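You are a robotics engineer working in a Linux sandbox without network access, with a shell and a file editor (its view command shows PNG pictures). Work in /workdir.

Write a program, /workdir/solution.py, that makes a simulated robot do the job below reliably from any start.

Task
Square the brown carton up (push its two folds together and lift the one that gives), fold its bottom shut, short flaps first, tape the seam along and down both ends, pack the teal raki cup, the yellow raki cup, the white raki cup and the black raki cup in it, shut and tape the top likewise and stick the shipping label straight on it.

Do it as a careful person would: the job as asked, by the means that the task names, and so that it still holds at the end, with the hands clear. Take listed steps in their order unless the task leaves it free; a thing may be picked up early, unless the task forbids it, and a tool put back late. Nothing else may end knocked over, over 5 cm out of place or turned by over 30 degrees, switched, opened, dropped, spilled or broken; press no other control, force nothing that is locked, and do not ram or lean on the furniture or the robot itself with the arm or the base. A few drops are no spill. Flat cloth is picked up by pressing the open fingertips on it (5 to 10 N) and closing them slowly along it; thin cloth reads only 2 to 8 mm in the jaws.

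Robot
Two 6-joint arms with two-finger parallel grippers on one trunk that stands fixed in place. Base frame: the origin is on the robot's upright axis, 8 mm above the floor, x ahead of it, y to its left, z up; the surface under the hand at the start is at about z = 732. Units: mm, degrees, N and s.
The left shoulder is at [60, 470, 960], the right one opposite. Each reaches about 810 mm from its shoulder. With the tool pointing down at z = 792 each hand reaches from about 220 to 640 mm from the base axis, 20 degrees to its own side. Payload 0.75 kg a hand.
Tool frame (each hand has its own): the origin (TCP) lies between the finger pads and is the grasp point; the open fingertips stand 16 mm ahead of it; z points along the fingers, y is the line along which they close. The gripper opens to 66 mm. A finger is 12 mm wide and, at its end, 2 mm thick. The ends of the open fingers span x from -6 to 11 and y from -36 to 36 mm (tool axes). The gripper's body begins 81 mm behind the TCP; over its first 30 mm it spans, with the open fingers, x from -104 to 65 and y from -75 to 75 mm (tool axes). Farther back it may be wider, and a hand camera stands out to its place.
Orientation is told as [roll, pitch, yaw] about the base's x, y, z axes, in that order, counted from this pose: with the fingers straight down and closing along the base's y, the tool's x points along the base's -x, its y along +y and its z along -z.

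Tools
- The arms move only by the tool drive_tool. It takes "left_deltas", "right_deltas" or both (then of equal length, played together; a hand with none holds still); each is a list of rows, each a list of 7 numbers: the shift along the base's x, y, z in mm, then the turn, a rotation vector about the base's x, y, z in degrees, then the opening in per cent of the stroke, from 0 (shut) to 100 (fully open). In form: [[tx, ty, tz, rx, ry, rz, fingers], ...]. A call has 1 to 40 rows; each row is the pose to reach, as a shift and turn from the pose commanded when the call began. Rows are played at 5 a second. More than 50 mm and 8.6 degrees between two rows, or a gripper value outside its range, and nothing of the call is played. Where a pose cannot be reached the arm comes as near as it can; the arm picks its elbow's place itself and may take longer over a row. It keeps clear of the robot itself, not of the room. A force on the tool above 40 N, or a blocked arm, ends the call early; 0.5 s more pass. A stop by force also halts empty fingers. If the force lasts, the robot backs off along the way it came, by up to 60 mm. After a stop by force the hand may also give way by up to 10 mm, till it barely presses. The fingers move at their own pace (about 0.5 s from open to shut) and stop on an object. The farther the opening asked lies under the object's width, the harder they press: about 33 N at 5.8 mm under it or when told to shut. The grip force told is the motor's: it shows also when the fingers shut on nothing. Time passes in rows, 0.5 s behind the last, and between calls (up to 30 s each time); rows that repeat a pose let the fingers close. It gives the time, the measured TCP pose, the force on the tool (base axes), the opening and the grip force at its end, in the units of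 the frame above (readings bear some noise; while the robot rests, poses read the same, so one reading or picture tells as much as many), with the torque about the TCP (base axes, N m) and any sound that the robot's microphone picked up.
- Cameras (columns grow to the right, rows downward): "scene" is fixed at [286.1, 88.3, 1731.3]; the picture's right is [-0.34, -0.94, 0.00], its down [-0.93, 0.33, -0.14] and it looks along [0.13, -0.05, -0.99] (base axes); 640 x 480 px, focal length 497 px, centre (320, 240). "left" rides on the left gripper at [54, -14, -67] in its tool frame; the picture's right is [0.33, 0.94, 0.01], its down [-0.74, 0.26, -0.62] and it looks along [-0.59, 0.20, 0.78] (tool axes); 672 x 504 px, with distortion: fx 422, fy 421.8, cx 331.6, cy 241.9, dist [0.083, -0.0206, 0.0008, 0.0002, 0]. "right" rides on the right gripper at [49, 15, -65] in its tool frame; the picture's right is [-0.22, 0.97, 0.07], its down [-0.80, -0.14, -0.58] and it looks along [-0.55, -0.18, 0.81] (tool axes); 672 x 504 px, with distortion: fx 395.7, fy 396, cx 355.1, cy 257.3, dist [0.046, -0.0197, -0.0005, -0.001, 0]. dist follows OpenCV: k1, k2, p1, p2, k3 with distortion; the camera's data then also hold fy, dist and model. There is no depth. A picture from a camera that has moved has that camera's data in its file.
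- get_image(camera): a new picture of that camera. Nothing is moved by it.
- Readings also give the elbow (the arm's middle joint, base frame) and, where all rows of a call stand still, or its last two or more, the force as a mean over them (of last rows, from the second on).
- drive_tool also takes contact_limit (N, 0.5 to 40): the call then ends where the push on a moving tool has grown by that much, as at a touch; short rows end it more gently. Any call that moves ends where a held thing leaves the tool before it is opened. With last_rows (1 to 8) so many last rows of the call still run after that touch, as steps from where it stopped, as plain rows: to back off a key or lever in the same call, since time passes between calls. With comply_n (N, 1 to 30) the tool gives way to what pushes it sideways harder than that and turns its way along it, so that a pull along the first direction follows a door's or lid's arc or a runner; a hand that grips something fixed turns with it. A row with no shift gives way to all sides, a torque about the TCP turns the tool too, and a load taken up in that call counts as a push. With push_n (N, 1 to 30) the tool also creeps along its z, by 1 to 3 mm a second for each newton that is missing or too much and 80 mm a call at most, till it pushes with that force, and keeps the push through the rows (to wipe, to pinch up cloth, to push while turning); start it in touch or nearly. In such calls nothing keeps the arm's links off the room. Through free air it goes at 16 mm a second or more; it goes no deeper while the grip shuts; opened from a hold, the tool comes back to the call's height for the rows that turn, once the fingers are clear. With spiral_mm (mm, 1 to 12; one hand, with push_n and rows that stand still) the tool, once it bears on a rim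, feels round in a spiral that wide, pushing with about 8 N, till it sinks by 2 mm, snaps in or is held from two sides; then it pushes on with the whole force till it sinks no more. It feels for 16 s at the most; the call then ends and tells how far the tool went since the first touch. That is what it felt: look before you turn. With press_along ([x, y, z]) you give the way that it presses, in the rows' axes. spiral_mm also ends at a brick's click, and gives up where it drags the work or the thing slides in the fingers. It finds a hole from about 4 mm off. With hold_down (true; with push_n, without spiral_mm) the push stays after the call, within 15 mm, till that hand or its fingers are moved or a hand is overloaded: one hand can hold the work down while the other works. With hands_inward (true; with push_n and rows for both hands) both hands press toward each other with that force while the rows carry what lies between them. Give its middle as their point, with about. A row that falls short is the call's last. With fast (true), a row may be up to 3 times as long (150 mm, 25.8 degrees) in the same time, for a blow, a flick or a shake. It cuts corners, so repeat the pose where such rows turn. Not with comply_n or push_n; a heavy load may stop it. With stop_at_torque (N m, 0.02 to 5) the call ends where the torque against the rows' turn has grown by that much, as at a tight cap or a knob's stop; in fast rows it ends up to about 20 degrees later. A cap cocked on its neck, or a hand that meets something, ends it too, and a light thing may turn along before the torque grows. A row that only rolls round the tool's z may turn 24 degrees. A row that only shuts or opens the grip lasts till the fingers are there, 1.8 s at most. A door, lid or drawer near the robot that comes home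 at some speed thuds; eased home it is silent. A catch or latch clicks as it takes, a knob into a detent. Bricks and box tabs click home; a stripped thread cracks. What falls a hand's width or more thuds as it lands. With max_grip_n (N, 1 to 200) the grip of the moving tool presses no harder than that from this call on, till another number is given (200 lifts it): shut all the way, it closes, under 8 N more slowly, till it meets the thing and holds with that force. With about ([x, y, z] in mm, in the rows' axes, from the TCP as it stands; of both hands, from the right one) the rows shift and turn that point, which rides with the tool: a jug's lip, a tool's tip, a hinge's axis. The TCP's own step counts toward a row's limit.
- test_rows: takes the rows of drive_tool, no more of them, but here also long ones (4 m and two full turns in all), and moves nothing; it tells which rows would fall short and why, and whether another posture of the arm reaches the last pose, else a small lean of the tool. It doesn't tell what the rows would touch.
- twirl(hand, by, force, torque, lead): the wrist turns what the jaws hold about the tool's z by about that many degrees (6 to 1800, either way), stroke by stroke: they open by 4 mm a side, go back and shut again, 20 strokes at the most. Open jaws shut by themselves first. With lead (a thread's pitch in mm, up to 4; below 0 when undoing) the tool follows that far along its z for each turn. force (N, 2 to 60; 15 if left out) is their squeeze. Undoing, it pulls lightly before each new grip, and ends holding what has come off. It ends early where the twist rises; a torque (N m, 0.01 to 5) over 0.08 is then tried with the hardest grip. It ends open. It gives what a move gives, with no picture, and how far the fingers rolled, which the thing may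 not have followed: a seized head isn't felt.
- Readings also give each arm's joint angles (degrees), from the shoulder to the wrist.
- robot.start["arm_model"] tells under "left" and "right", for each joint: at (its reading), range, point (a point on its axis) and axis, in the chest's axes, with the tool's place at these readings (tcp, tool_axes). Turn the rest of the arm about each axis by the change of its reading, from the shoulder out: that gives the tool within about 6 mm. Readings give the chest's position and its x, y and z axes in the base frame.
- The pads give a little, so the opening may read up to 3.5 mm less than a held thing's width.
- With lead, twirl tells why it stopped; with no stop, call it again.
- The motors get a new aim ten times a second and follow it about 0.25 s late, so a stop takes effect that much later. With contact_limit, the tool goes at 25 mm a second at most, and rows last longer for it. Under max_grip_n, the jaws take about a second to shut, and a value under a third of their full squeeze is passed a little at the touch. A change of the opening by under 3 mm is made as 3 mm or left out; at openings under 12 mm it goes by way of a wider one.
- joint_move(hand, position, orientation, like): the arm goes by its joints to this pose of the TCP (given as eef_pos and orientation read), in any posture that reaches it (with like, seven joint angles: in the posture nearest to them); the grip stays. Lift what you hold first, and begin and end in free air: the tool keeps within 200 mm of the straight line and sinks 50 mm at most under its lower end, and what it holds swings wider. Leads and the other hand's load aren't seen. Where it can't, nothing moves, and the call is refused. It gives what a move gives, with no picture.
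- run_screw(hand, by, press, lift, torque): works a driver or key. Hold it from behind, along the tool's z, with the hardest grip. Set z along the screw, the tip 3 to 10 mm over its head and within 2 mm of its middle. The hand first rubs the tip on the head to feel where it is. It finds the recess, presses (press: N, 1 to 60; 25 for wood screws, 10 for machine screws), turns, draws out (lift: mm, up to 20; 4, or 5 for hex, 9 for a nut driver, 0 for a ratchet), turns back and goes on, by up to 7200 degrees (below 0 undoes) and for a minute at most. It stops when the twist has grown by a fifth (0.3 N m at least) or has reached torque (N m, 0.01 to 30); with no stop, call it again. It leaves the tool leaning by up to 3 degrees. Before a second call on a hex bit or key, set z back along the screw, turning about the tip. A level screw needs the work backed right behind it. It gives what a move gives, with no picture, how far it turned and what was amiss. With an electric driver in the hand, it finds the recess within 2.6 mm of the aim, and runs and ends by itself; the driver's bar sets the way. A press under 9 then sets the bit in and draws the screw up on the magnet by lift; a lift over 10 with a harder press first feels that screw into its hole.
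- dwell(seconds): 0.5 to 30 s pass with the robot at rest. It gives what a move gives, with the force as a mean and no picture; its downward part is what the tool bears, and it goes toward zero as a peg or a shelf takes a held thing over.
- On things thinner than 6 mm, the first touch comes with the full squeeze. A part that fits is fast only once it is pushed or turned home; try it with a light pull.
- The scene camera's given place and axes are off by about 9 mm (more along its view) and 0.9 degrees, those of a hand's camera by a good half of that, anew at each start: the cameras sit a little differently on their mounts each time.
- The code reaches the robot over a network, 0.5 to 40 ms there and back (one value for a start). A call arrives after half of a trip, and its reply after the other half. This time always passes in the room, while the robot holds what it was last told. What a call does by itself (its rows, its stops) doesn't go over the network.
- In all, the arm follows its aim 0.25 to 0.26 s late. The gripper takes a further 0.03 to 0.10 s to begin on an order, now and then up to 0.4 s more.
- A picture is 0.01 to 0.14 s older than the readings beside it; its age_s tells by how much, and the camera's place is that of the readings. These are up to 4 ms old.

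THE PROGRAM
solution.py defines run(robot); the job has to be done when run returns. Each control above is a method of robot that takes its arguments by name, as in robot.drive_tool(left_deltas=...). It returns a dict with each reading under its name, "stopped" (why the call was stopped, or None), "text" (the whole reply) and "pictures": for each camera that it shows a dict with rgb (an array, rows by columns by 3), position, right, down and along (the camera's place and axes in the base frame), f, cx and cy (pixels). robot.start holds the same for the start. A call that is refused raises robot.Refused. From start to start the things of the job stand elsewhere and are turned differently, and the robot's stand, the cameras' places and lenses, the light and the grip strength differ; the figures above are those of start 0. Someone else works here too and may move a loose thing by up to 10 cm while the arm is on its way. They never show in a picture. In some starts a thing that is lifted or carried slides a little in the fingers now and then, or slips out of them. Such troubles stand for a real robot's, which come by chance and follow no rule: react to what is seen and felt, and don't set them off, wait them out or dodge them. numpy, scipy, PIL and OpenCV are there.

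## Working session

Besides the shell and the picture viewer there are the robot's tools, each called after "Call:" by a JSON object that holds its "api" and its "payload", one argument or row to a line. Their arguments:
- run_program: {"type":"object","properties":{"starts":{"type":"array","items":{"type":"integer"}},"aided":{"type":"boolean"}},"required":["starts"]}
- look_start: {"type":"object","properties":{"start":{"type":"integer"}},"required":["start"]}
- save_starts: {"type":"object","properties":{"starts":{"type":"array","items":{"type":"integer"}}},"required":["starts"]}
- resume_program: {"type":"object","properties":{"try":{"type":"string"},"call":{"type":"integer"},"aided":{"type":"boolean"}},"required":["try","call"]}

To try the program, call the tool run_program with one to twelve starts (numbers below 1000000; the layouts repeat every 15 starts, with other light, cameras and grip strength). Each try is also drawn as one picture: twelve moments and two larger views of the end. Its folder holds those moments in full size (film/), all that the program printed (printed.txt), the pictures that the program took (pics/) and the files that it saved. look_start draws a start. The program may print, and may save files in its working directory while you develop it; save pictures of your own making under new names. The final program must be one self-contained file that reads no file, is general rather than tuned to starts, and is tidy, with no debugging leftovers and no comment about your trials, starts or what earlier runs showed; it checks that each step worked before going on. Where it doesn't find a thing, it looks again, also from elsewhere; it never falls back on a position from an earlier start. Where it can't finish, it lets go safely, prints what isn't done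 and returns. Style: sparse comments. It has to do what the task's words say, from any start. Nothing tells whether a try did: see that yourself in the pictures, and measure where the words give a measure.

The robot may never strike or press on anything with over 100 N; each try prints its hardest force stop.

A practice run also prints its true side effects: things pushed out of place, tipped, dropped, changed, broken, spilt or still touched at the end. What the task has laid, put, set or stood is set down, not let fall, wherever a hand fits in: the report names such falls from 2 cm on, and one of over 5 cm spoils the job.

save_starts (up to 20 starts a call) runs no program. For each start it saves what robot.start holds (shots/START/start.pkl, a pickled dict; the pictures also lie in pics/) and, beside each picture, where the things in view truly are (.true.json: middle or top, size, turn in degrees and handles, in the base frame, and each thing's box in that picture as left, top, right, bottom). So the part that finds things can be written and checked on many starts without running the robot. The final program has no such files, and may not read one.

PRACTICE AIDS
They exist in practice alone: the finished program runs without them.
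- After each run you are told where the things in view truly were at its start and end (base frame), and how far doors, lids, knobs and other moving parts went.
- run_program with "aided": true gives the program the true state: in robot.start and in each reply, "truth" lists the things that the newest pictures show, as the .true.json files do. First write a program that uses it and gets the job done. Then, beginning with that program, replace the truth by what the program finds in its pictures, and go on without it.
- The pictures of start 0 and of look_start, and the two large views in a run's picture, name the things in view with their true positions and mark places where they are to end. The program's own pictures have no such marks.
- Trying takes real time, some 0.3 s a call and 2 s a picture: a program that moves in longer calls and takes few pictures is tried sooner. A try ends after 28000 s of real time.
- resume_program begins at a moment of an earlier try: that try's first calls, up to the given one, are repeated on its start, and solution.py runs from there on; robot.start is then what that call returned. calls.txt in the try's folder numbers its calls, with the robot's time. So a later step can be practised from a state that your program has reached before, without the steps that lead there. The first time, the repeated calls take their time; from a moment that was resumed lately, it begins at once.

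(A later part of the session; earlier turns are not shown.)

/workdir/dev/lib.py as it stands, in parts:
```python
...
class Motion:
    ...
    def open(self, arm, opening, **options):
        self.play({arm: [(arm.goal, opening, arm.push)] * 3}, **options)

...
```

```bash
cd /workdir && cat src/70_bench.py; cat src/60_holds.py
```

```text
# -------------------------------------------------------- what stands where

CUPS = ("teal", "yellow", "white", "black")
MAP_CELL = 4
MAP = level(0, half=(270, 680), cell=MAP_CELL)
# A point of the table and where to look at it from.
TABLE_LOOKS = {
    "left": [(450, 560, -60, -30, 310), (450, 390, -60, 40, 300), (440, 200, -80, 130, 300), (440, 60, 60, 160, 260)],
    "right": [(400, -420, -40, -20, 310), (440, -270, -60, -80, 300), (330, -120, 0, -120, 290),
              (520, -120, -130, -140, 280), (440, 100, -40, -170, 290)]}


class Bench(Motion):
    """Knows where the things on the table are, and keeps that up by looking."""

    def __init__(self, robot):
        super().__init__(robot)
        self.table = 742.0
        self.carton = self.bare = self.gun_home = None
        self.things, self.berths, self.guesses, self.views, self.lost = {}, {}, [], [], []

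    def put(self, name, pose):
        self.things[name] = pose
        self.room[name] = [box(pose, *b) for b in {"gun": GUN_BOXES, "label": FEEDER_BOXES}.get(name, CUP_BOXES)]

    def put_carton(self, carton, *others):
        """Notes how the carton should be now, and how else it may be."""
        self.carton, self.guesses, self.room["carton"] = carton, [carton, *others], carton.panels()

    def put_table(self, top, leaflet, half_width):
        self.room["table"] = [box(np.eye(4), [100, -1900, 600], [1200, 1900, top])]
        self.room["leaflet"] = [box(leaflet @ turn(1, -LEAFLET_SLOPE), [0, -half_width, -200], [400, half_width, 0])]

    def rest(self, *arms):
        for arm in arms or self.arms:
            self.go(arm, REST, STROKE)

    def scan(self, arms):
        views = []
        for arm in arms:
            views += [self.look(arm, vec(x, y, self.table), vec(*eye)) for x, y, *eye in TABLE_LOOKS[arm.name]]
            self.rest(arm)
        return views

    def survey(self):
        self.put_table(845, shift(530, 290, 700), 620)
        for arm in self.arms:
            self.anchor(arm)
        self.rest()
        views, slanted = self.scan(self.arms), []
        for arm in self.arms:
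            for q in SURVEY[arm.name]:
                self.go(arm, vec(*q))
                slanted.append(self.picture(arm))
            self.rest(arm)
        leaflet = find_leaflet(calibrate(self.arms, views + slanted))
        self.put_table(self.table, leaflet, 300)
        base, fit = find_flat_carton(views, self.backdrop(), self.table, 6)
        if fit < 0.85:
            raise Failed("the flat carton is not to be seen")
        self.table = base[2, 3] + 1
        self.put_table(self.table, leaflet, 300)
        self.put_carton(Carton.lying(shift(Z) @ base, FLAT))
        for name in ("gun", "label") + CUPS:
            if not self.spot(name, views + slanted, level(self.table)):
                self.seek(name)
        self.gun_home = self.things["gun"]
        points = MAP + self.table * Z
        known = gap_to(self.obstacles(("table", "leaflet", "trunk", "label")), points + 5 * Z) < 25
        self.bare = ndimage.binary_closing(bare_table(views + slanted, points) | known, iterations=4)

    def backdrop(self):
        """What may show brown without being the carton: the leaflet and the floor before the table."""
        return self.room["leaflet"] + [box(np.eye(4), [-900, -2000, 700], [230, 2000, self.table - 10])]

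    def find(self, name, views, points):
        """The thing's pose at one of the points of the table, and how well the views show it."""
        if name == "gun":
            return find_gun(views, points)
        if name == "label":
            return find_label(views, points + LABEL_LIES * Z)
        return find_cup(views, points, name, self.obstacles(("table", "trunk", "carton") + CUPS))

    def spot(self, name, views, points, within=np.inf):
        """Notes the thing's place if the views show it, no farther than within from where it was."""
        pose, fit = self.find(name, views, points)
        self.robot.log('spot', name, len(views), fmt(pose), round(fit, 2), off(self, name, pose))  # DEV
        least = 0.3 if name in CUPS and len(views) > 1 else 0.2
        found = fit > least and distance(self.things.get(name, pose), pose) < within
        if found:
            self.put(name, pose)
        return found

    def around(self, name):
        return level(self.table, origin(self.things[name])[:2], (300, 300) if name == "gun" else (170, 170))

    def nearest_arm(self, point):
        return min(self.arms, key=lambda arm: norm(point - arm.shoulder) + 150 * (arm is self.left))

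    def spot_fallen(self, name, views):
        """Likewise for a cup that is not upright, by its brown sleeve where the table was bare."""
        if name not in CUPS or self.bare is None:
            return False
        known = [(pose, half + 8) for pose, half in self.obstacles(("table", "trunk", "label", name))]
        point, brown = brown_spot(views, known + self.backdrop(), MAP + (self.table + 30) * Z, self.bare)
        self.robot.log('brown', point, round(brown, 2))  # DEV
        if brown < 0.1:
            return False
        arm = self.nearest_arm(point)
        views = [self.look(arm, point, vec(x, y * arm.sign, z)) for x, y, z in ((-120, 0, 170), (20, -120, 170), (20, 70, 200))]
        pose, fit = find_fallen_cup(views, level(self.table, point[:2], (18, 18), 3).reshape(-1, 3))
        self.robot.log('fallen', at(pose, [0, 0, 25]), pose[:3, 2], round(fit, 2), cuplog(self, name))  # DEV
        if fit > 0.3:
            self.put(name, pose)
        return fit > 0.3

    def spot_packed(self, name):
        """Notes where the cup is in the open carton, if a look into it shows it."""
        pose, floor = self.carton.pose, self.table + 2 * CARD
        self.rest(self.left)
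        views = [self.look(self.right, at(pose, [u, 0, -20]), along(pose, [30 - u, w, 280]))
                 for u, w in ((-40, -30), (40, 0), (0, 30))]
        cup, fit = find_cup(views, level(floor, origin(pose)[:2], (130, 130)), name, [])
        if fit < 0.4:
            points = grid(np.arange(-70, 71, 4), np.arange(-44, 45, 4), [floor - pose[2, 3]]).reshape(-1, 3)
            cup, fit = find_fallen_cup(views, at(pose, points[self.elbow_room(points) > 44]))
        self.robot.log('inside', at(cup, [0, 0, 25]), cup[:3, 2], round(fit, 2), cuplog(self, name))  # DEV
        berth = at(inv(pose) @ cup, CUP_HEIGHT / 2 * Z)
        if fit >= 0.4 and (np.abs(berth[:2]) < [LENGTH / 2, WIDTH / 2]).all():
            self.berths[name] = berth
        return name in self.berths

    def elbow_room(self, points):
        """How far points in the carton are from the middle of the nearest cup in it."""
        return np.min([norm(points[..., :2] - berth[:2]) for berth in (200 * X, *self.berths.values())], 0)

    def seek(self, name):
        """Looks for a thing from above its last place, then all over the table."""
        if name in self.things:
            middle = at(self.things[name], GUN_MIDDLE if name == "gun" else 20 * Z)
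            arm = self.nearest_arm(middle)
            views = [self.look(arm, middle, vec(x, -80 * arm.sign, 270)) for x in (-100, 20)]
            if self.spot(name, views, self.around(name)) or self.spot_fallen(name, views):
                return
        self.rest()
        views = self.scan(self.arms)
        if not (self.spot(name, views, level(self.table)) or self.spot_fallen(name, views)):
            raise Failed(f"the {name} is not to be seen")

    def approach(self, name, arm, holds, opening, rolls=(0,)):
        """Brings the hand before a thing, ready for one of the holds {key: poses in the thing's frame}."""
        def come():
            return self.reach(arm, {k: self.things[name] @ poses for k, poses in holds.items()}, opening, (name,), rolls)

        for _ in range(4):
            thing, key = self.things[name], come()
            if self.spot(name, [self.picture(arm)], self.around(name), 12):
                return key
            self.seek(name)
            if distance(thing, self.things[name]) < 12:
                return come()
        raise Failed(f"the {name} does not stay in its place")

    def see_carton(self):
        """Finds the carton anew, near one of the guesses."""
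        carton = self.carton
        for wander in (90, 240):
            middle = origin(carton.pose)
            views = [self.look(arm, middle, vec(x, -y * arm.sign, z)) for arm in self.arms if not arm.held
                     for x, y, z in ((-90, 150, 390), (0, 330, 280))]
            carton, fit = fit_carton(views, self.backdrop(), self.guesses, (15, 15, 0, 6, 5))
            if fit < 0.925:
                other, better = fit_carton(views, self.backdrop(), self.guesses, (15, 15, 0, 6, 5), wander)
                carton, fit = (other, better) if better > fit + 0.02 else (carton, fit)
            self.robot.log('carton', fmt(carton.pose), round(carton.shear), carton.folds.round(), round(fit, 2), coff(self, carton))  # DEV
            if fit > 0.85:
                self.views = views
                return self.put_carton(carton)
        raise Failed("the carton does not look as it should")

    def close_in(self, plan, arms):
        """Brings the hands before the carton as plan does, and sees that it is still there."""
        for _ in range(3):
            carton = self.carton
            chosen = plan(carton)
            fit = agreement([self.picture(arm) for arm in arms], self.backdrop(), carton)
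            self.robot.log('close in', round(fit, 2))  # DEV
            if fit > 0.8:
                return chosen
            self.see_carton()
            if distance(carton.pose, self.carton.pose) < 8:
                return plan(self.carton)
        raise Failed("the carton does not stay in its place")

    def spare(self, points, busy, ignore):
        """How far points of the table are from its edge, from things on it and from the busy boxes."""
        cells = (points[..., :2] - MAP[0, 0, :2]) / MAP_CELL
        bare = ndimage.map_coordinates(ndimage.distance_transform_edt(self.bare), np.moveaxis(cells, -1, 0), order=1)
        return np.minimum(MAP_CELL * bare, gap_to(self.obstacles(("table", "trunk") + ignore) + list(busy), points))
# ------------------------------------------------- how the hands take hold

TAPING_PITCH = 49
GUN_HOLDS = {pitch: shift(0, 0, vec(110, 0)) @ gun_grip(49, 0, pitch) for pitch in (TAPING_PITCH, 57, 66, 75, 85)}
GUN_SHAPE = np.array([[x, 0, 0, 18] for x in range(-50, 70, 25)] + [[205, -15, 0, 27], [234, -33, 0, 20]]
                     + [[130 + 30 * cos(a), 26 + 30 * sin(a), 0, 33] for a in range(0, 360, 60)])
CUP_SHAPE = [[0, 0, z, 25] for z in (17, 33)]
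LABEL_SHAPE = [[x, 0, z, 25] for x in (-20, 20) for z in (25, 60, 95)]

# The roller's way: along the seam, above the top, the gun's lean, its push along and up.
TAPE_READY = np.array([[-150, 0, -12, 0, 0], [-122, -40, -29, 0, 0]])
TAPE_UP = np.array([[-110, -15, -29, 4.5, 2], [-110, 0, -28, 4.5, 2], [-109, 14, -27, 3, 2], [-99, 17, -25, 3, 1],
                    [-99, 12, -23, 3, -5], [-88, 12, -20, 2, -13]])
TAPE_ON = np.array([[-70, 12, -5, 1, -10], [-30, 12, 10, 1, -10], [30, 12, 25, 1, -10], [75, 12, 42, 1, -10],
                    [90, 12, 52, 1, -9], [104, 16, 60, 1, -1], [115, 12, 66, 1, 0], [115, -4, 66, 0.5, -1],
                    [110, -5, 66, -3, -1], [110, -12, 66, -4, -1], [110, -23, 66, -4, -1]])
TAPE_OFF = np.array([[130, -30, 50, 0, 0], [170, -20, 50, 0, 0], [170, 60, 30, 0, 0]])


# The way of the fingertips that hold the label: along it from its middle, above it, their pitch.
LABEL_PEEL = np.array([[-78, 40], [-70, 0], [-43, 0], [-45, 3], [-60, 10], [-85, 30], [-100, 70], [-100, 110]])
LABEL_LAY = np.array([[-39, 80, 10], [-37, 45, 5], [-37, 35, 5], [-38, 28, 8], [-39, 20, 13], [-40, 12, 20], [-41, 8, 27],
                      [-70, 9, 27], [-100, 60, 27]])


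def poke(base, u, w, side, lean, opening, tilt=0):
    """A hand leaning in from one side (1: right), its lower fingertip u along and w above the base."""
    return base @ shift(u, 0, w) @ turn(0, tilt) @ pointing([0, 0, 0], 90 + 90 * side, 90 - lean, 90 * side) \
        @ shift(0, opening / 2, 0)


def left_fold(base, gap=0, up=0):
    return poke(base, -LENGTH / 2 - 1.5 - gap, up, -1, 45, 0)


def right_fold(base, shear, lean=20, tilt=0, gap=0, up=0):
    return poke(base, LENGTH / 2 + WIDTH * cos(shear) + gap, CARD + WIDTH * sin(shear) + up, 1, lean, STROKE, tilt)


def lip_pinch(carton, slant, fold=0, pitch=0, back=0, side=BACK):
    """The fingers on both faces of an open long flap, in its middle, slanting in from the left."""
    hand = frame([0, 0, 0], [(1 - side) * sin(slant), -cos(slant), 0], X) @ shift(0, 0, -back)
    return carton.flap(side, fold) @ shift(0, 56, 0) @ turn(0, pitch) @ hand


def dab(arm, points):
    """The fingertips on the points, as steeply as the arm can reach them."""
    out = (points - arm.shoulder)[..., :2]
    pitch = np.interp(norm(out), [590, 650, 710], [78, 63, 49])
    return pointing(points, atan2(out[..., 1], out[..., 0]), pitch, 90 * arm.sign)


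def tipping(start, end, angles, foot, lift):
    """Poses of a carton that goes from one spot to another as it tips (0: mouth up, 90: lying, 180: mouth down)."""
    spots = np.concatenate([[start], between(start, end, len(angles) - 1)])
    heights = np.maximum(foot * cos(angles), -OPEN_HEIGHT * cos(angles)) + (WIDTH / 2 + CARD) * sin(angles)
    return spots @ shift(0, 0, heights + lift) @ turn(0, angles)


def short_push(carton, side, fold, gap=0):
    """One finger's pad on the outside of a short flap; the finger's side would slide on it."""
    out, sign = carton.wall(side)[:3, 2], 2 - side
    return pointing(at(carton.flap(side, fold), [0, 60, 2 + gap]), atan2(-out[1], -out[0]), 55,
                    sign * np.interp(fold, [45, 85], [90, 118])) @ shift(0, 11 * sign, 0)


def short_hold(carton, fold, gap=0):
    """Both fingertips on the right flap, from far out."""
    return pointing(at(carton.flap(RIGHT, fold), [0, 40, 5 + gap]), heading(carton.pose) + 180, 30)


def short_span(carton, fold, gap=0):
    """From above, with one fingertip on each short flap."""
    x, y = carton.pose[:3, 0], carton.pose[:3, 1]
    return frame(at(carton.flap(LEFT, fold), [0, 62.5, 2 + gap]) + 34 * x - 5 * y, -Z, y) @ shift(-TIP)


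def long_pinch(carton, side, fold, slant, back=0):
    """The fingers on both faces of a long flap, near its corner."""
    return carton.flap(side, fold) @ frame([77, 52, 0], [-sin(slant), -cos(slant), 0], -Y) @ shift(0, 0, -back)


def clasp(carton, around, gap):
    """Both fingertips on the left wall, steeply enough for their pads to grip it."""
    return carton.wall(LEFT) @ pointing(vec(max(-45, 25 * sin(around) - 61), 0, 3 + gap), around, 77)


def pivot(carton, askew, pitch, gap):
    """The shut fingers opposite the clasp, for the carton to turn about."""
    return pointing(origin(carton.wall(RIGHT) @ shift(45, 0, 5 + gap)), heading(carton.pose) + 180 + askew, pitch)


def seam_of(carton):
    """The frame in the middle of the shut mouth, its x toward the left wall."""
    return carton.pose @ place(0, 0, SHUT_HEIGHT, 180)


def press(seam, s, aside, h, askew, pitch):
    return seam @ pointing(vec(s, aside, h + 6 * cos(pitch)), askew, pitch)


def gun_on(seam, s, h, lean):
    return seam @ shift(s, 0, h) @ turn(1, lean) @ frame([0, 0, 0], Y, -Z) @ shift(-ROLLER)


def cup_pinch(side, tilt):
    """The fingers on both sides of a cup's wall, toward the cup's y (side 1) or -y."""
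    return shift(0, 19.5 * side, CUP_HEIGHT - 1) @ turn(1, 180 - tilt) @ shift(-TIP[0], 0, 0)


def cup_clasp(slant, roll, spin=0):
    """The fingers round a cup's sleeve, slanting from its mouth (0) toward its foot (180)."""
    return shift(0, 0, 27) @ turn(2, spin) @ turn(1, 180 - slant) @ turn(2, roll) @ shift(0, 0, -4 - abs(spin) / 5)


CUP_RIGHTING = [cup_clasp(43, 0), cup_clasp(48, 180)]


def down_into(carton, berth):
    """The ways of a cup down to its place in the carton, leaning so that the gripper misses the flaps."""
    u, w = np.sign(berth)
    spot = carton.pose @ place(*berth, 6 - SHUT_HEIGHT, 90 * w)
    return [spot @ shift(0, 0, vec(180, 110, 25, 3)) @ turn(0, vec(lean, lean / 2, 0, 0) - 6 * u * w) @ turn(1, vec(6, 3, 0, 0))
            for lean in (0, 14, -14)]
```

```bash
cd /workdir && ls runs | tail -12; ls runs/100_start64; ls runs/100_start64/film; ls runs/100_start64/pics | tail
```

```text
098_start65
098_start71
098_start73
099_start56
099_start62
099_start63
099_start66
099_start72
099_start73
100_start61
100_start64
100_start67
calls.txt
film
film.png
pics
printed.txt
solution.py
00_0s.png
01_51s.png
02_98s.png
03_177s.png
04_279s.png
05_441s.png
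06_616s.png
07_903s.png
08_1057s.png
09_1307s.png
10_1528s.png
11_1856s.png
874_left.json
874_left.png
878_right.json
878_right.png
882_right.json
882_right.png
885_left.json
885_left.png
888_left.json
888_left.png
```

```bash
cd /workdir && python - <<'E'
from PIL import Image
import glob
fs=sorted(glob.glob('runs/100_start64/pics/*.png'))[-6:-2]
print(fs)
im=Image.new('RGB',(672*2,504*2))
for k,f in enumerate(fs): im.paste(Image.open(f),(672*(k%2),504*(k//2)))
im.save('view/a.png')
E
```

```text
['runs/100_start64/pics/870_left.png', 'runs/100_start64/pics/874_left.png', 'runs/100_start64/pics/878_right.png', 'runs/100_start64/pics/882_right.png']
```

View /workdir/view/a.png

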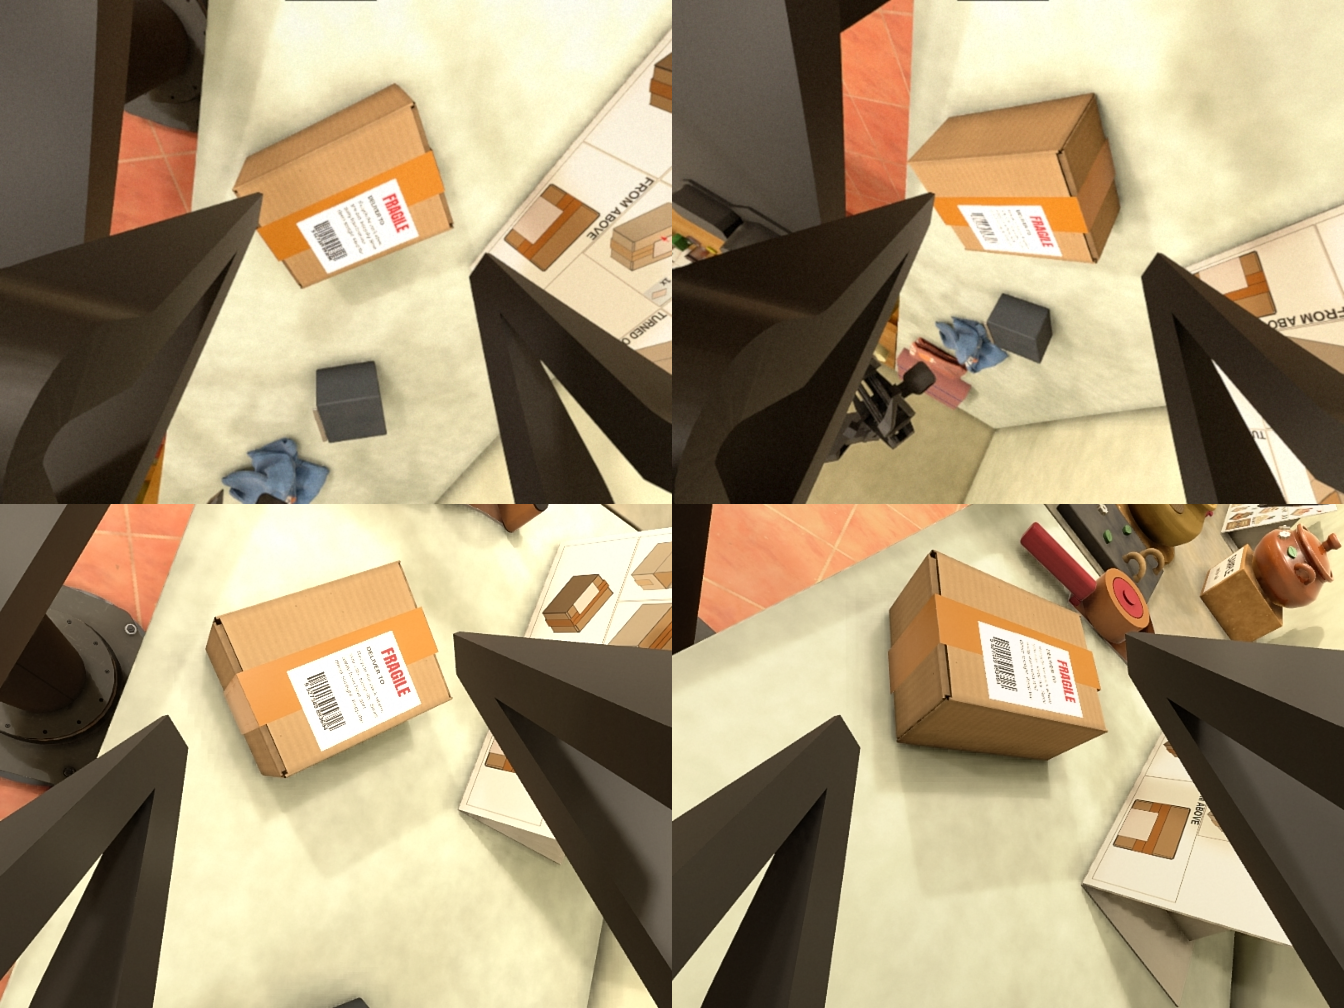

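```bash
cd /workdir; ls view | head -50
```

```text
a.png
b.png
```

```bash
cd /workdir && ls runs/100_start64/pics/*.png | head -24; python - <<'E'
from PIL import Image
import glob
fs=sorted(glob.glob('runs/100_start64/pics/*.png'))[:20]
im=Image.new('RGB',(336*5,252*4))
for k,f in enumerate(fs): im.paste(Image.open(f).resize((336,252)),(336*(k%5),252*(k//5)))
im.save('view/a.png')
E
```

```text
runs/100_start64/pics/000_left.png
runs/100_start64/pics/000_right.png
runs/100_start64/pics/000_scene.png
runs/100_start64/pics/010_left.png
runs/100_start64/pics/013_left.png
runs/100_start64/pics/018_left.png
runs/100_start64/pics/023_left.png
runs/100_start64/pics/030_right.png
runs/100_start64/pics/034_right.png
runs/100_start64/pics/038_right.png
runs/100_start64/pics/042_right.png
runs/100_start64/pics/047_right.png
runs/100_start64/pics/054_left.png
runs/100_start64/pics/058_left.png
runs/100_start64/pics/064_left.png
runs/100_start64/pics/069_left.png
runs/100_start64/pics/074_left.png
runs/100_start64/pics/079_left.png
runs/100_start64/pics/083_left.png
runs/100_start64/pics/086_left.png
runs/100_start64/pics/090_left.png
runs/100_start64/pics/096_right.png
runs/100_start64/pics/100_right.png
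runs/100_start64/pics/104_right.png
```

View /workdir/view/a.png

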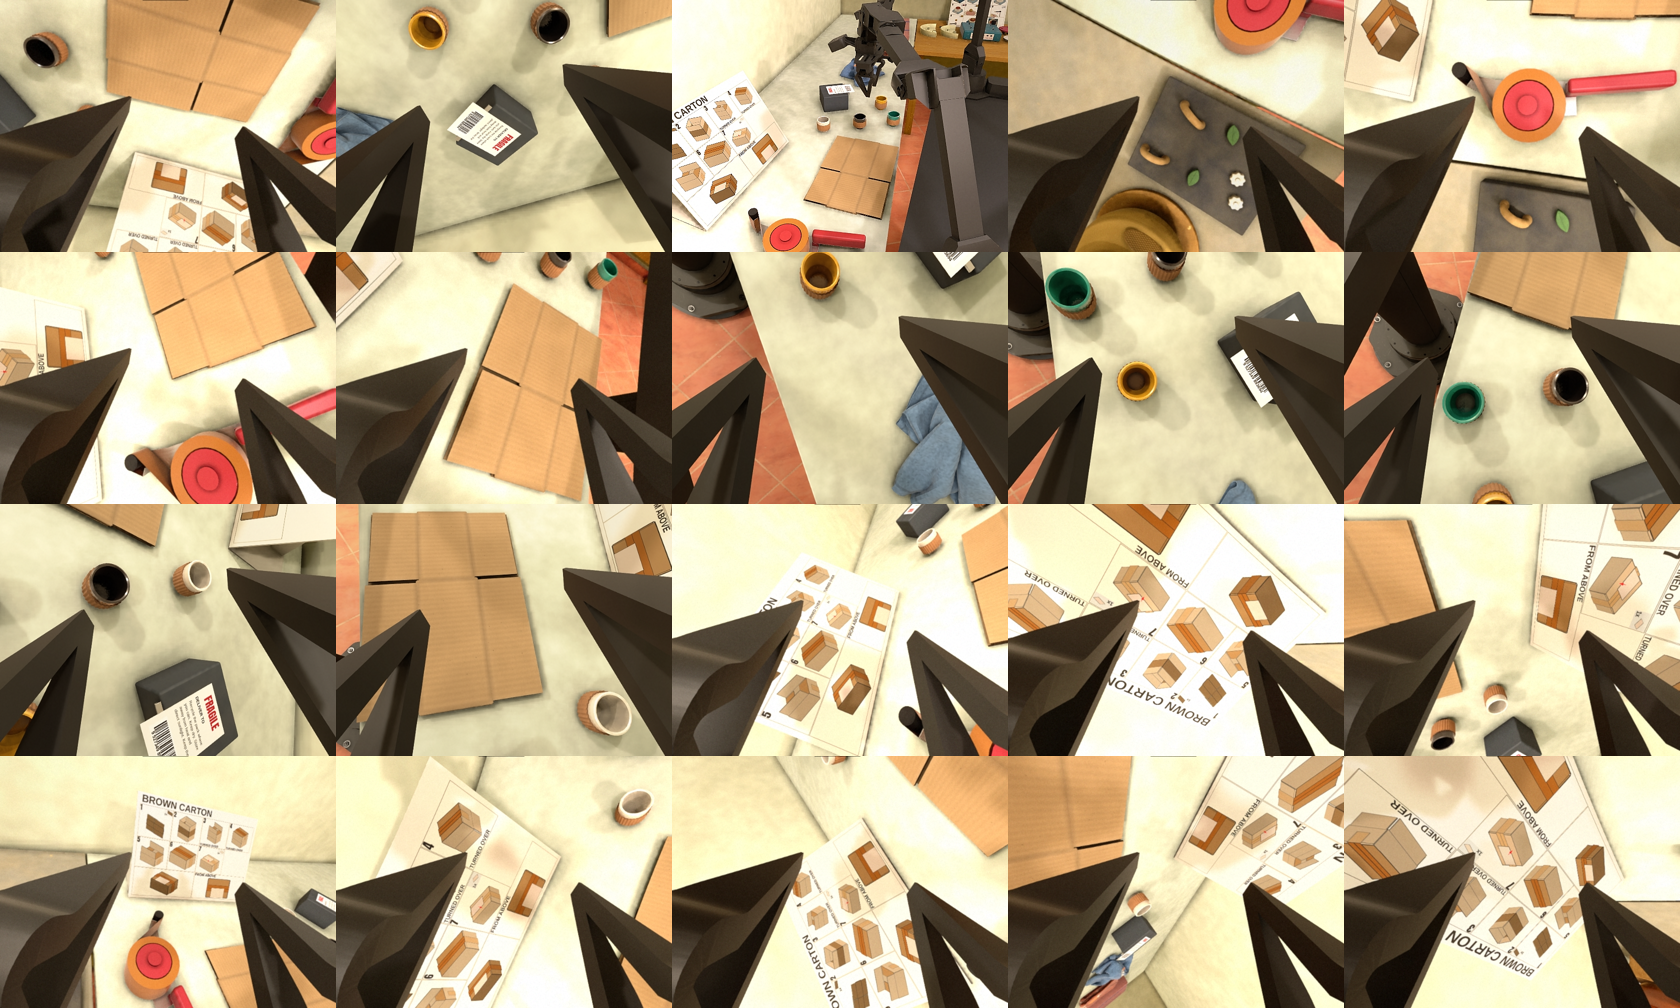

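```bash
cd /workdir && python - <<'E'
from PIL import Image
a=Image.open('runs/100_start64/pics/069_left.png').crop((240,60,530,310)).resize((1160,1000),Image.LANCZOS)
a.save('view/a.png')
E
```

```text
(no output)
```

View /workdir/view/a.png

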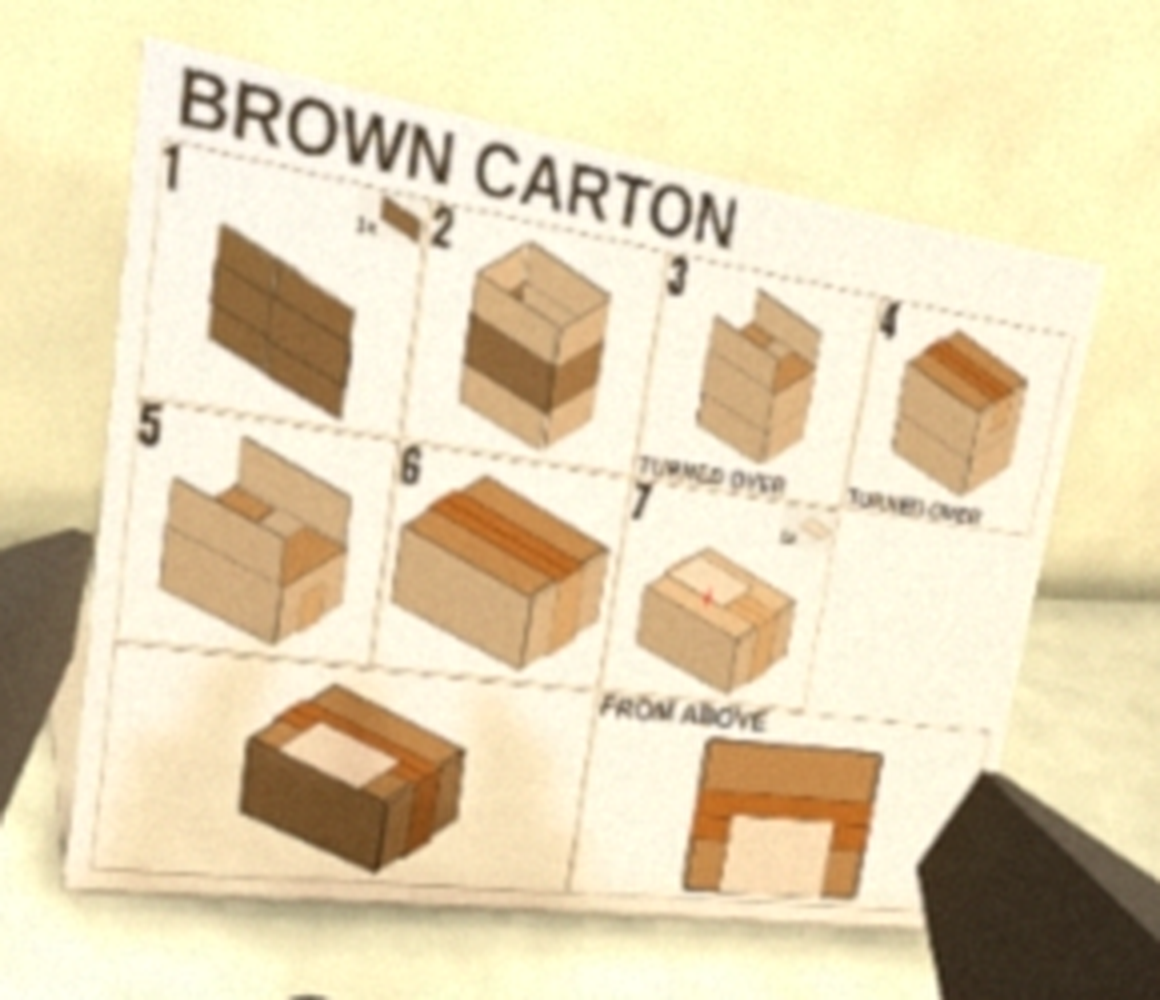

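```bash
cd /workdir && cat dev/hooks.py; cat exp/all.py; cat dev/build.py; ls -t exp | head -5
```

```text
# dev helpers, appended to the built program in experiments
import os, sys, json, pickle, time
np.set_printoptions(precision=1,suppress=True,linewidth=220)
MOTION=[]; STATE={}
_take=Motion.take
def _t(m,r): MOTION[:]=[m]; return _take(m,r)
Motion.take=_t
class Spy:
    def __init__(s,robot):
        s.r=robot; s.start=robot.start; s.Refused=robot.Refused; s.n=0; s.truth={}; s.last=robot.start; s.note(robot.start); s.f=open('out.txt','w',buffering=1); s.k=0; s.name=None; s.stops=''
    def note(s,r):
        s.fresh={t['name'].replace('brown carton ',''):t for t in r.get('truth',[]) or []}; s.truth.update(s.fresh)
    def dump(s):
        if MOTION: os.makedirs('st',exist_ok=True); pickle.dump(({k:([vars(g) for g in v] if k=='guesses' else v) for k,v in MOTION[-1].__dict__.items() if k not in('robot','left','right','arms','carton','views')},[a.__dict__ for a in MOTION[-1].arms],getattr(MOTION[-1],'carton',None) and vars(MOTION[-1].carton),STATE,s.n,s.truth),open(f'st/{s.n}.pkl','wb'))
    def log(s,*a): print(f'#{s.n}',*a,file=s.f)
    def __getattr__(s,name):
        fn=getattr(s.r,name)
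        def call(**kw):
            s.dump(); s.n+=1; r=fn(**kw); s.note(r)
            if 'clock' in r: s.last=r
            ex=[l for l in r['text'].split('\n') if not l.startswith(('left_','right_','chest','clock','taken','stops so far')) and 'joints allow' not in l]
            if ex and name!='test_rows': s.log('>>',' | '.join(ex)[:230])
            if name=='get_image':
                c=r['pictures'][kw['camera']]; os.makedirs('my',exist_ok=True); nm=f"my/{s.n:03d}_{s.name or ''}{kw['camera'][0]}"; s.name=None
                cv2.imwrite(nm+'.png',c['rgb'][:,:,::-1])
                d={k:(v.tolist() if isinstance(v,np.ndarray) else v) for k,v in c.items() if k!='rgb'}; d['camera']=kw['camera']
                d['state']={k:v for k,v in s.last.items() if k not in('pictures','text','truth','arm_model')}; d['truth']=s.fresh
                json.dump(d,open(nm+'.json','w'))
            return r
        return call
    def pic(s,cam,name=''):
        s.name=name+'_'; return s.get_image(camera=cam)
    def angles(s):
        g=lambda n:('%4.0f'%s.fresh[n]['now'] if n in s.fresh else '   ?')
        return 'wall'+g('right wall')+g('left wall')+g('back wall')+' bot LRFB'+''.join(g(k+' bottom flap') for k in('left','right','front','back'))+' top'+''.join(g(k+' top flap') for k in('left','right','front','back'))
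    def box(s): return truth_box(s.fresh)
def truth_box(F):
    th=F['right wall']['now'] if 'right wall' in F else F['left wall']['now'] if 'left wall' in F else 180-F['back wall']['now'] if 'back wall' in F else 90
    c,n=np.cos(np.radians(th)),np.sin(np.radians(th)); d=np.array([c,0,n]); o=np.array([n,0,-c])*1.75
    A=np.array([-95,0,3.5]);B=np.array([95,0,3.5]); P=[];Q=[]
    M={('right wall','pivot'):B,('back wall','pivot'):B+140*d,('left wall','pivot'):A+140*d,('right wall','centre'):B+70*d+o,('left wall','centre'):A+70*d-o,('back wall','centre'):140*d+[0,0,5.25],('brown carton','centre'):[0,0,1.75]}
    for e,sg in(('top',1),('bottom',-1)):
        v=np.array([0,sg,0.])
        M[f'front {e} flap','pivot']=45.7*v+[0,0,1.75]; M[f'back {e} flap','pivot']=45.7*v+140*d+[0,0,5.25]
        M[f'left {e} flap','pivot']=41.7*v+A+70*d-o; M[f'right {e} flap','pivot']=41.7*v+B+70*d+o
    for (k,f),p in M.items():
        if k in F: P.append(p);Q.append(F[k][f])
    if len(P)<3: return None,th
    P=np.array(P,float);Q=np.array(Q,float); R=Rotation.align_vectors(Q-Q.mean(0),P-P.mean(0))[0].as_matrix()
    T=np.eye(4);T[:3,:3]=R;T[:3,3]=Q.mean(0)-R@P.mean(0); return T,th
def fmt(T): return 'None' if T is None else f"{T[:3,3].round().astype(int)}{Rotation.from_matrix(T[:3,:3]).as_euler('xyz',degrees=True).round().astype(int)}"
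def report(spy,m,tag,*arms):
    s=' '.join(f"{a.name[0].upper()} e{difference(a.target,a.pose)[:3].round().astype(int)} F{a.force.round().astype(int)} w{a.width:.0f}" for a in arms)
    spy.log(tag,spy.angles(),fmt(spy.box()[0]),s)
def rect(v,T,ra,rb,s=3,step=20,gam=1.):
    A,B=np.meshgrid(np.arange(ra[0],ra[1],1/s),np.arange(rb[1],rb[0],-1/s))
    im=v.sample(at(T,np.stack([A,B,0*A],-1)),v.rgb)[:,:,::-1]; im=(255*(im/255.)**gam).astype(np.uint8).copy(); ov=im.copy()
    for x in range(int(np.ceil(ra[0]/step))*step,ra[1],step):
        k=int((x-ra[0])*s); cv2.line(ov,(k,0),(k,9999),(0,255,0)); [cv2.putText(i,str(x),(k+2,12),0,.4,(255,0,0)) for i in(ov,im)]
    for y in range(int(np.ceil(rb[0]/step))*step,rb[1],step):
        k=int((rb[1]-y)*s); cv2.line(ov,(0,k),(9999,k),(0,255,0)); [cv2.putText(i,str(y),(2,k-2),0,.4,(255,0,0)) for i in(ov,im)]
    return cv2.addWeighted(im,.7,ov,.3,0)

NAMES=['front','right','back','left']
def true_carton(F,top=False):
    T,th=truth_box(F)
    if T is None: return None
    P=T@shift(70*cos(th),0,3.5+70*sin(th))@turn(0,90)
    g=lambda s,e:F.get(f'{NAMES[s]} {e} flap',{}).get('now',0)
    if top: return Carton(P@turn(0,180),180-th,[g(s,'top') for s in(2,1,0,3)],True)
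    return Carton(P,th,[g(s,'bottom') for s in range(4)])
_st=pickle.load(open('/workdir/shots/7/start.pkl','rb'))
def loadview(png,arms):
    d=json.load(open(png[:-4]+'.json')); d['rgb']=cv2.imread(png)[:,:,::-1].copy(); cam=d['camera']
    for a in arms.values(): a.read(d['state'])
    v=View(d,arms[cam],arms['left' if cam=='right' else 'right']); v.truth=d.get('truth'); v.name=os.path.basename(png)[:-4]; v.state=d.get('state'); return v
def newarms(): return {n:Arm(n,_st) for n in('left','right')}
MOUNT={n:Arm(n,_st).mount for n in('left','right')}
def restore(robot,name,call,cls=None):
    spy=Spy(robot); job,arms,c,extra,spy.n,spy.truth=pickle.load(open(f'/workdir/runs/{name}/st/{call}.pkl','rb')); STATE.update(extra)
    first=robot.start; spy.start=_st; m=(cls or Job)(spy); spy.start=first; m.__dict__.update(job); m.carton=c and Carton(**c); MOTION[:]=[m]
    for a,d in zip(m.arms,arms): a.__dict__.update(d)
    upgrade(m)
    return spy,m
def draw(v,lines,col=(0,255,0),im=None,k=1):
    if im is None: im=cv2.resize(v.rgb[:,:,::-1],None,fx=k,fy=k,interpolation=cv2.INTER_CUBIC)
    k=len(im)/len(v.rgb)
    for l in lines: cv2.polylines(im,[np.int32(((v.project(l)+.5)*k-.5)*16)],False,col,1,cv2.LINE_AA,4)
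    return im
def wire(boxes): return [at(p,np.array([[-1,-1,0],[1,-1,0],[1,1,0],[-1,1,0],[-1,-1,0]])*h) for p,h in boxes]
def true_pose(T,name):
    t=T.get({'gun':'red tape gun','label':'shipping label'}.get(name,name+' raki cup'))
    if not t: return None
    if name=='gun': return place(*t['centre'],t['yaw'])@shift(-92.7,-17.6,0)
    if name=='label': return place(*t['centre'],wrap(t['yaw']+90,180))
    return shift(*t['centre'][:2],t['foot_top_z'][0])
def gauge(m):
    if 'g' not in STATE:
        c=true_carton(m.robot.truth); STATE['g']=m.carton.pose@inv(c.pose) if c else np.eye(4)
        STATE['g']=shift(origin(m.carton.pose)-origin(c.pose)) if c else np.eye(4)
    return STATE['g']
def off(m,name,pose):
    t=true_pose(m.robot.truth,name)
    return None if t is None or pose is None else difference(gauge(m)@t,pose)[[0,1,2,5]]
def coff(m,c):
    if not m.robot.truth: return ''
    t=true_carton(m.robot.fresh,STATE.get('top',False))
    return t and f"off{difference(gauge(m)@t.pose,c.pose)} true {t.shear:.0f} {t.folds}"
def rep(m,tag,*arms): report(m.robot,m,tag,*(arms or m.arms))
import traceback
SHORT='survey square shut tape turn teal yellow white black shut2 tape2 label smooth home rest'.split()
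def retried(m,e): m.robot.log('RETRY',e,[f.name+str(f.lineno) for f in traceback.extract_tb(e.__traceback__)][1:]); m.robot.pic('scene','fail')
def guarded(spy,m,todo):
    try:
        for name,*step in todo:
            spy.log('=====',name,'t',spy.last['clock']); m.attempt(*step)
    except (Failed,spy.Refused) as e: spy.log('FAILED',e)
    spy.log('END t',spy.last['clock'],'cpu',round(time.process_time())); spy.dump()
def whole(spy,m,first='survey',last='rest'): guarded(spy,m,[(n,*s[1:]) for n,s in zip(SHORT,steps(m))][SHORT.index(first):SHORT.index(last)+1])
def upgrade(m):
    for a in m.arms:
        if a.load is None: a.load=(0,np.zeros(3))
    m.__dict__.setdefault('blind',[]); m.guesses=[Carton(**g) for g in m.guesses] or [m.carton]
def auto(robot,*points):
    "restores whichever of the points this try was resumed from"
    def miss(p):
        arms=pickle.load(open(f'/workdir/runs/{p[0]}/st/{p[1]}.pkl','rb'))[1]
        return sum(norm(origin(a['told'])-robot.start[a['name']+'_eef_pos']) for a in arms)
    return restore(robot,*min(points,key=miss))
def true_grip(m,T=None):
    g=(T or m.robot.truth)['red tape gun']; P=inv(m.left.pose)@STATE['g']; h=at(P,g['handles'][0]); c=at(P,g['centre'])
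    T=shift(h); T[:3,:3]=Rotation.align_vectors([c-h,np.cross(c-h,-Y)],[[92.7,17.6,0],Z],weights=[np.inf,1])[0].as_matrix(); return inv(T)
def gfmt(G): return f"x{G[0,3]:.0f} y{G[1,3]:.0f} z{G[2,3]:.0f} p{atan2(-G[2,2],G[0,2]):.1f}"
def rollerlog(m,tag,seen):
    spy,L=m.robot,m.left; c=true_carton(spy.fresh,STATE.get('top',False))
    if c is None or 'red tape gun' not in spy.fresh: return spy.log(tag,'F',L.force.round(),'w',L.width)
    c.pose=STATE['g']@c.pose; G=inv(seam_of(c))@L.pose@inv(true_grip(m))
    spy.log(tag,seen.round(),'true',at(G,ROLLER).round(),f'lean{-atan2(G[0,0],-G[2,0]):.0f}','F',L.force.round(),np.r_[origin(c.pose)[:2],heading(c.pose),c.shear,c.folds[::2].min()].round())
def lablog(m,tag,spot=None):
    if not m.robot.truth: return
    m.picture(m.right); t=m.robot.fresh.get('shipping label'); G=STATE['g']
    m.robot.log(tag,t and (at(inv(m.right.pose)@G,t['centre']).round(),spot is not None and at(inv(spot)@G,t['centre']).round(),round(wrap(t['yaw']+90-heading(m.things['label'] if spot is None else spot),180),1),t['tilt']),m.right.width)
def cuplog(m,name,T=np.eye(4)):
    t=m.robot.truth.get(name+' raki cup'); return t and f"true {at(inv(T)@STATE['g'],t['centre']).round()} {t['tilt']} {t['yaw']}"
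def run(robot):
    spy=Spy(robot); whole(spy,Job(spy))
import sys,glob
parts=[''.join(l for l in open(f) if len(sys.argv)>1 or '# DEV' not in l).strip('\n') for f in sorted(glob.glob('/workdir/src/*.py'))]
if len(sys.argv)>1: parts+=[open('/workdir/dev/hooks.py').read()]+[open(f).read() for f in sys.argv[1:]]
open('/workdir/solution.py','w').write('\n\n\n'.join(parts)+'\n')
open('/workdir/dev/lib.py','w').write('\n\n\n'.join([open(f).read() for f in sorted(glob.glob('/workdir/src/*.py'))]+[open('/workdir/dev/hooks.py').read()]))
x.py
all.py
survey.py
still.py
label2.py
```

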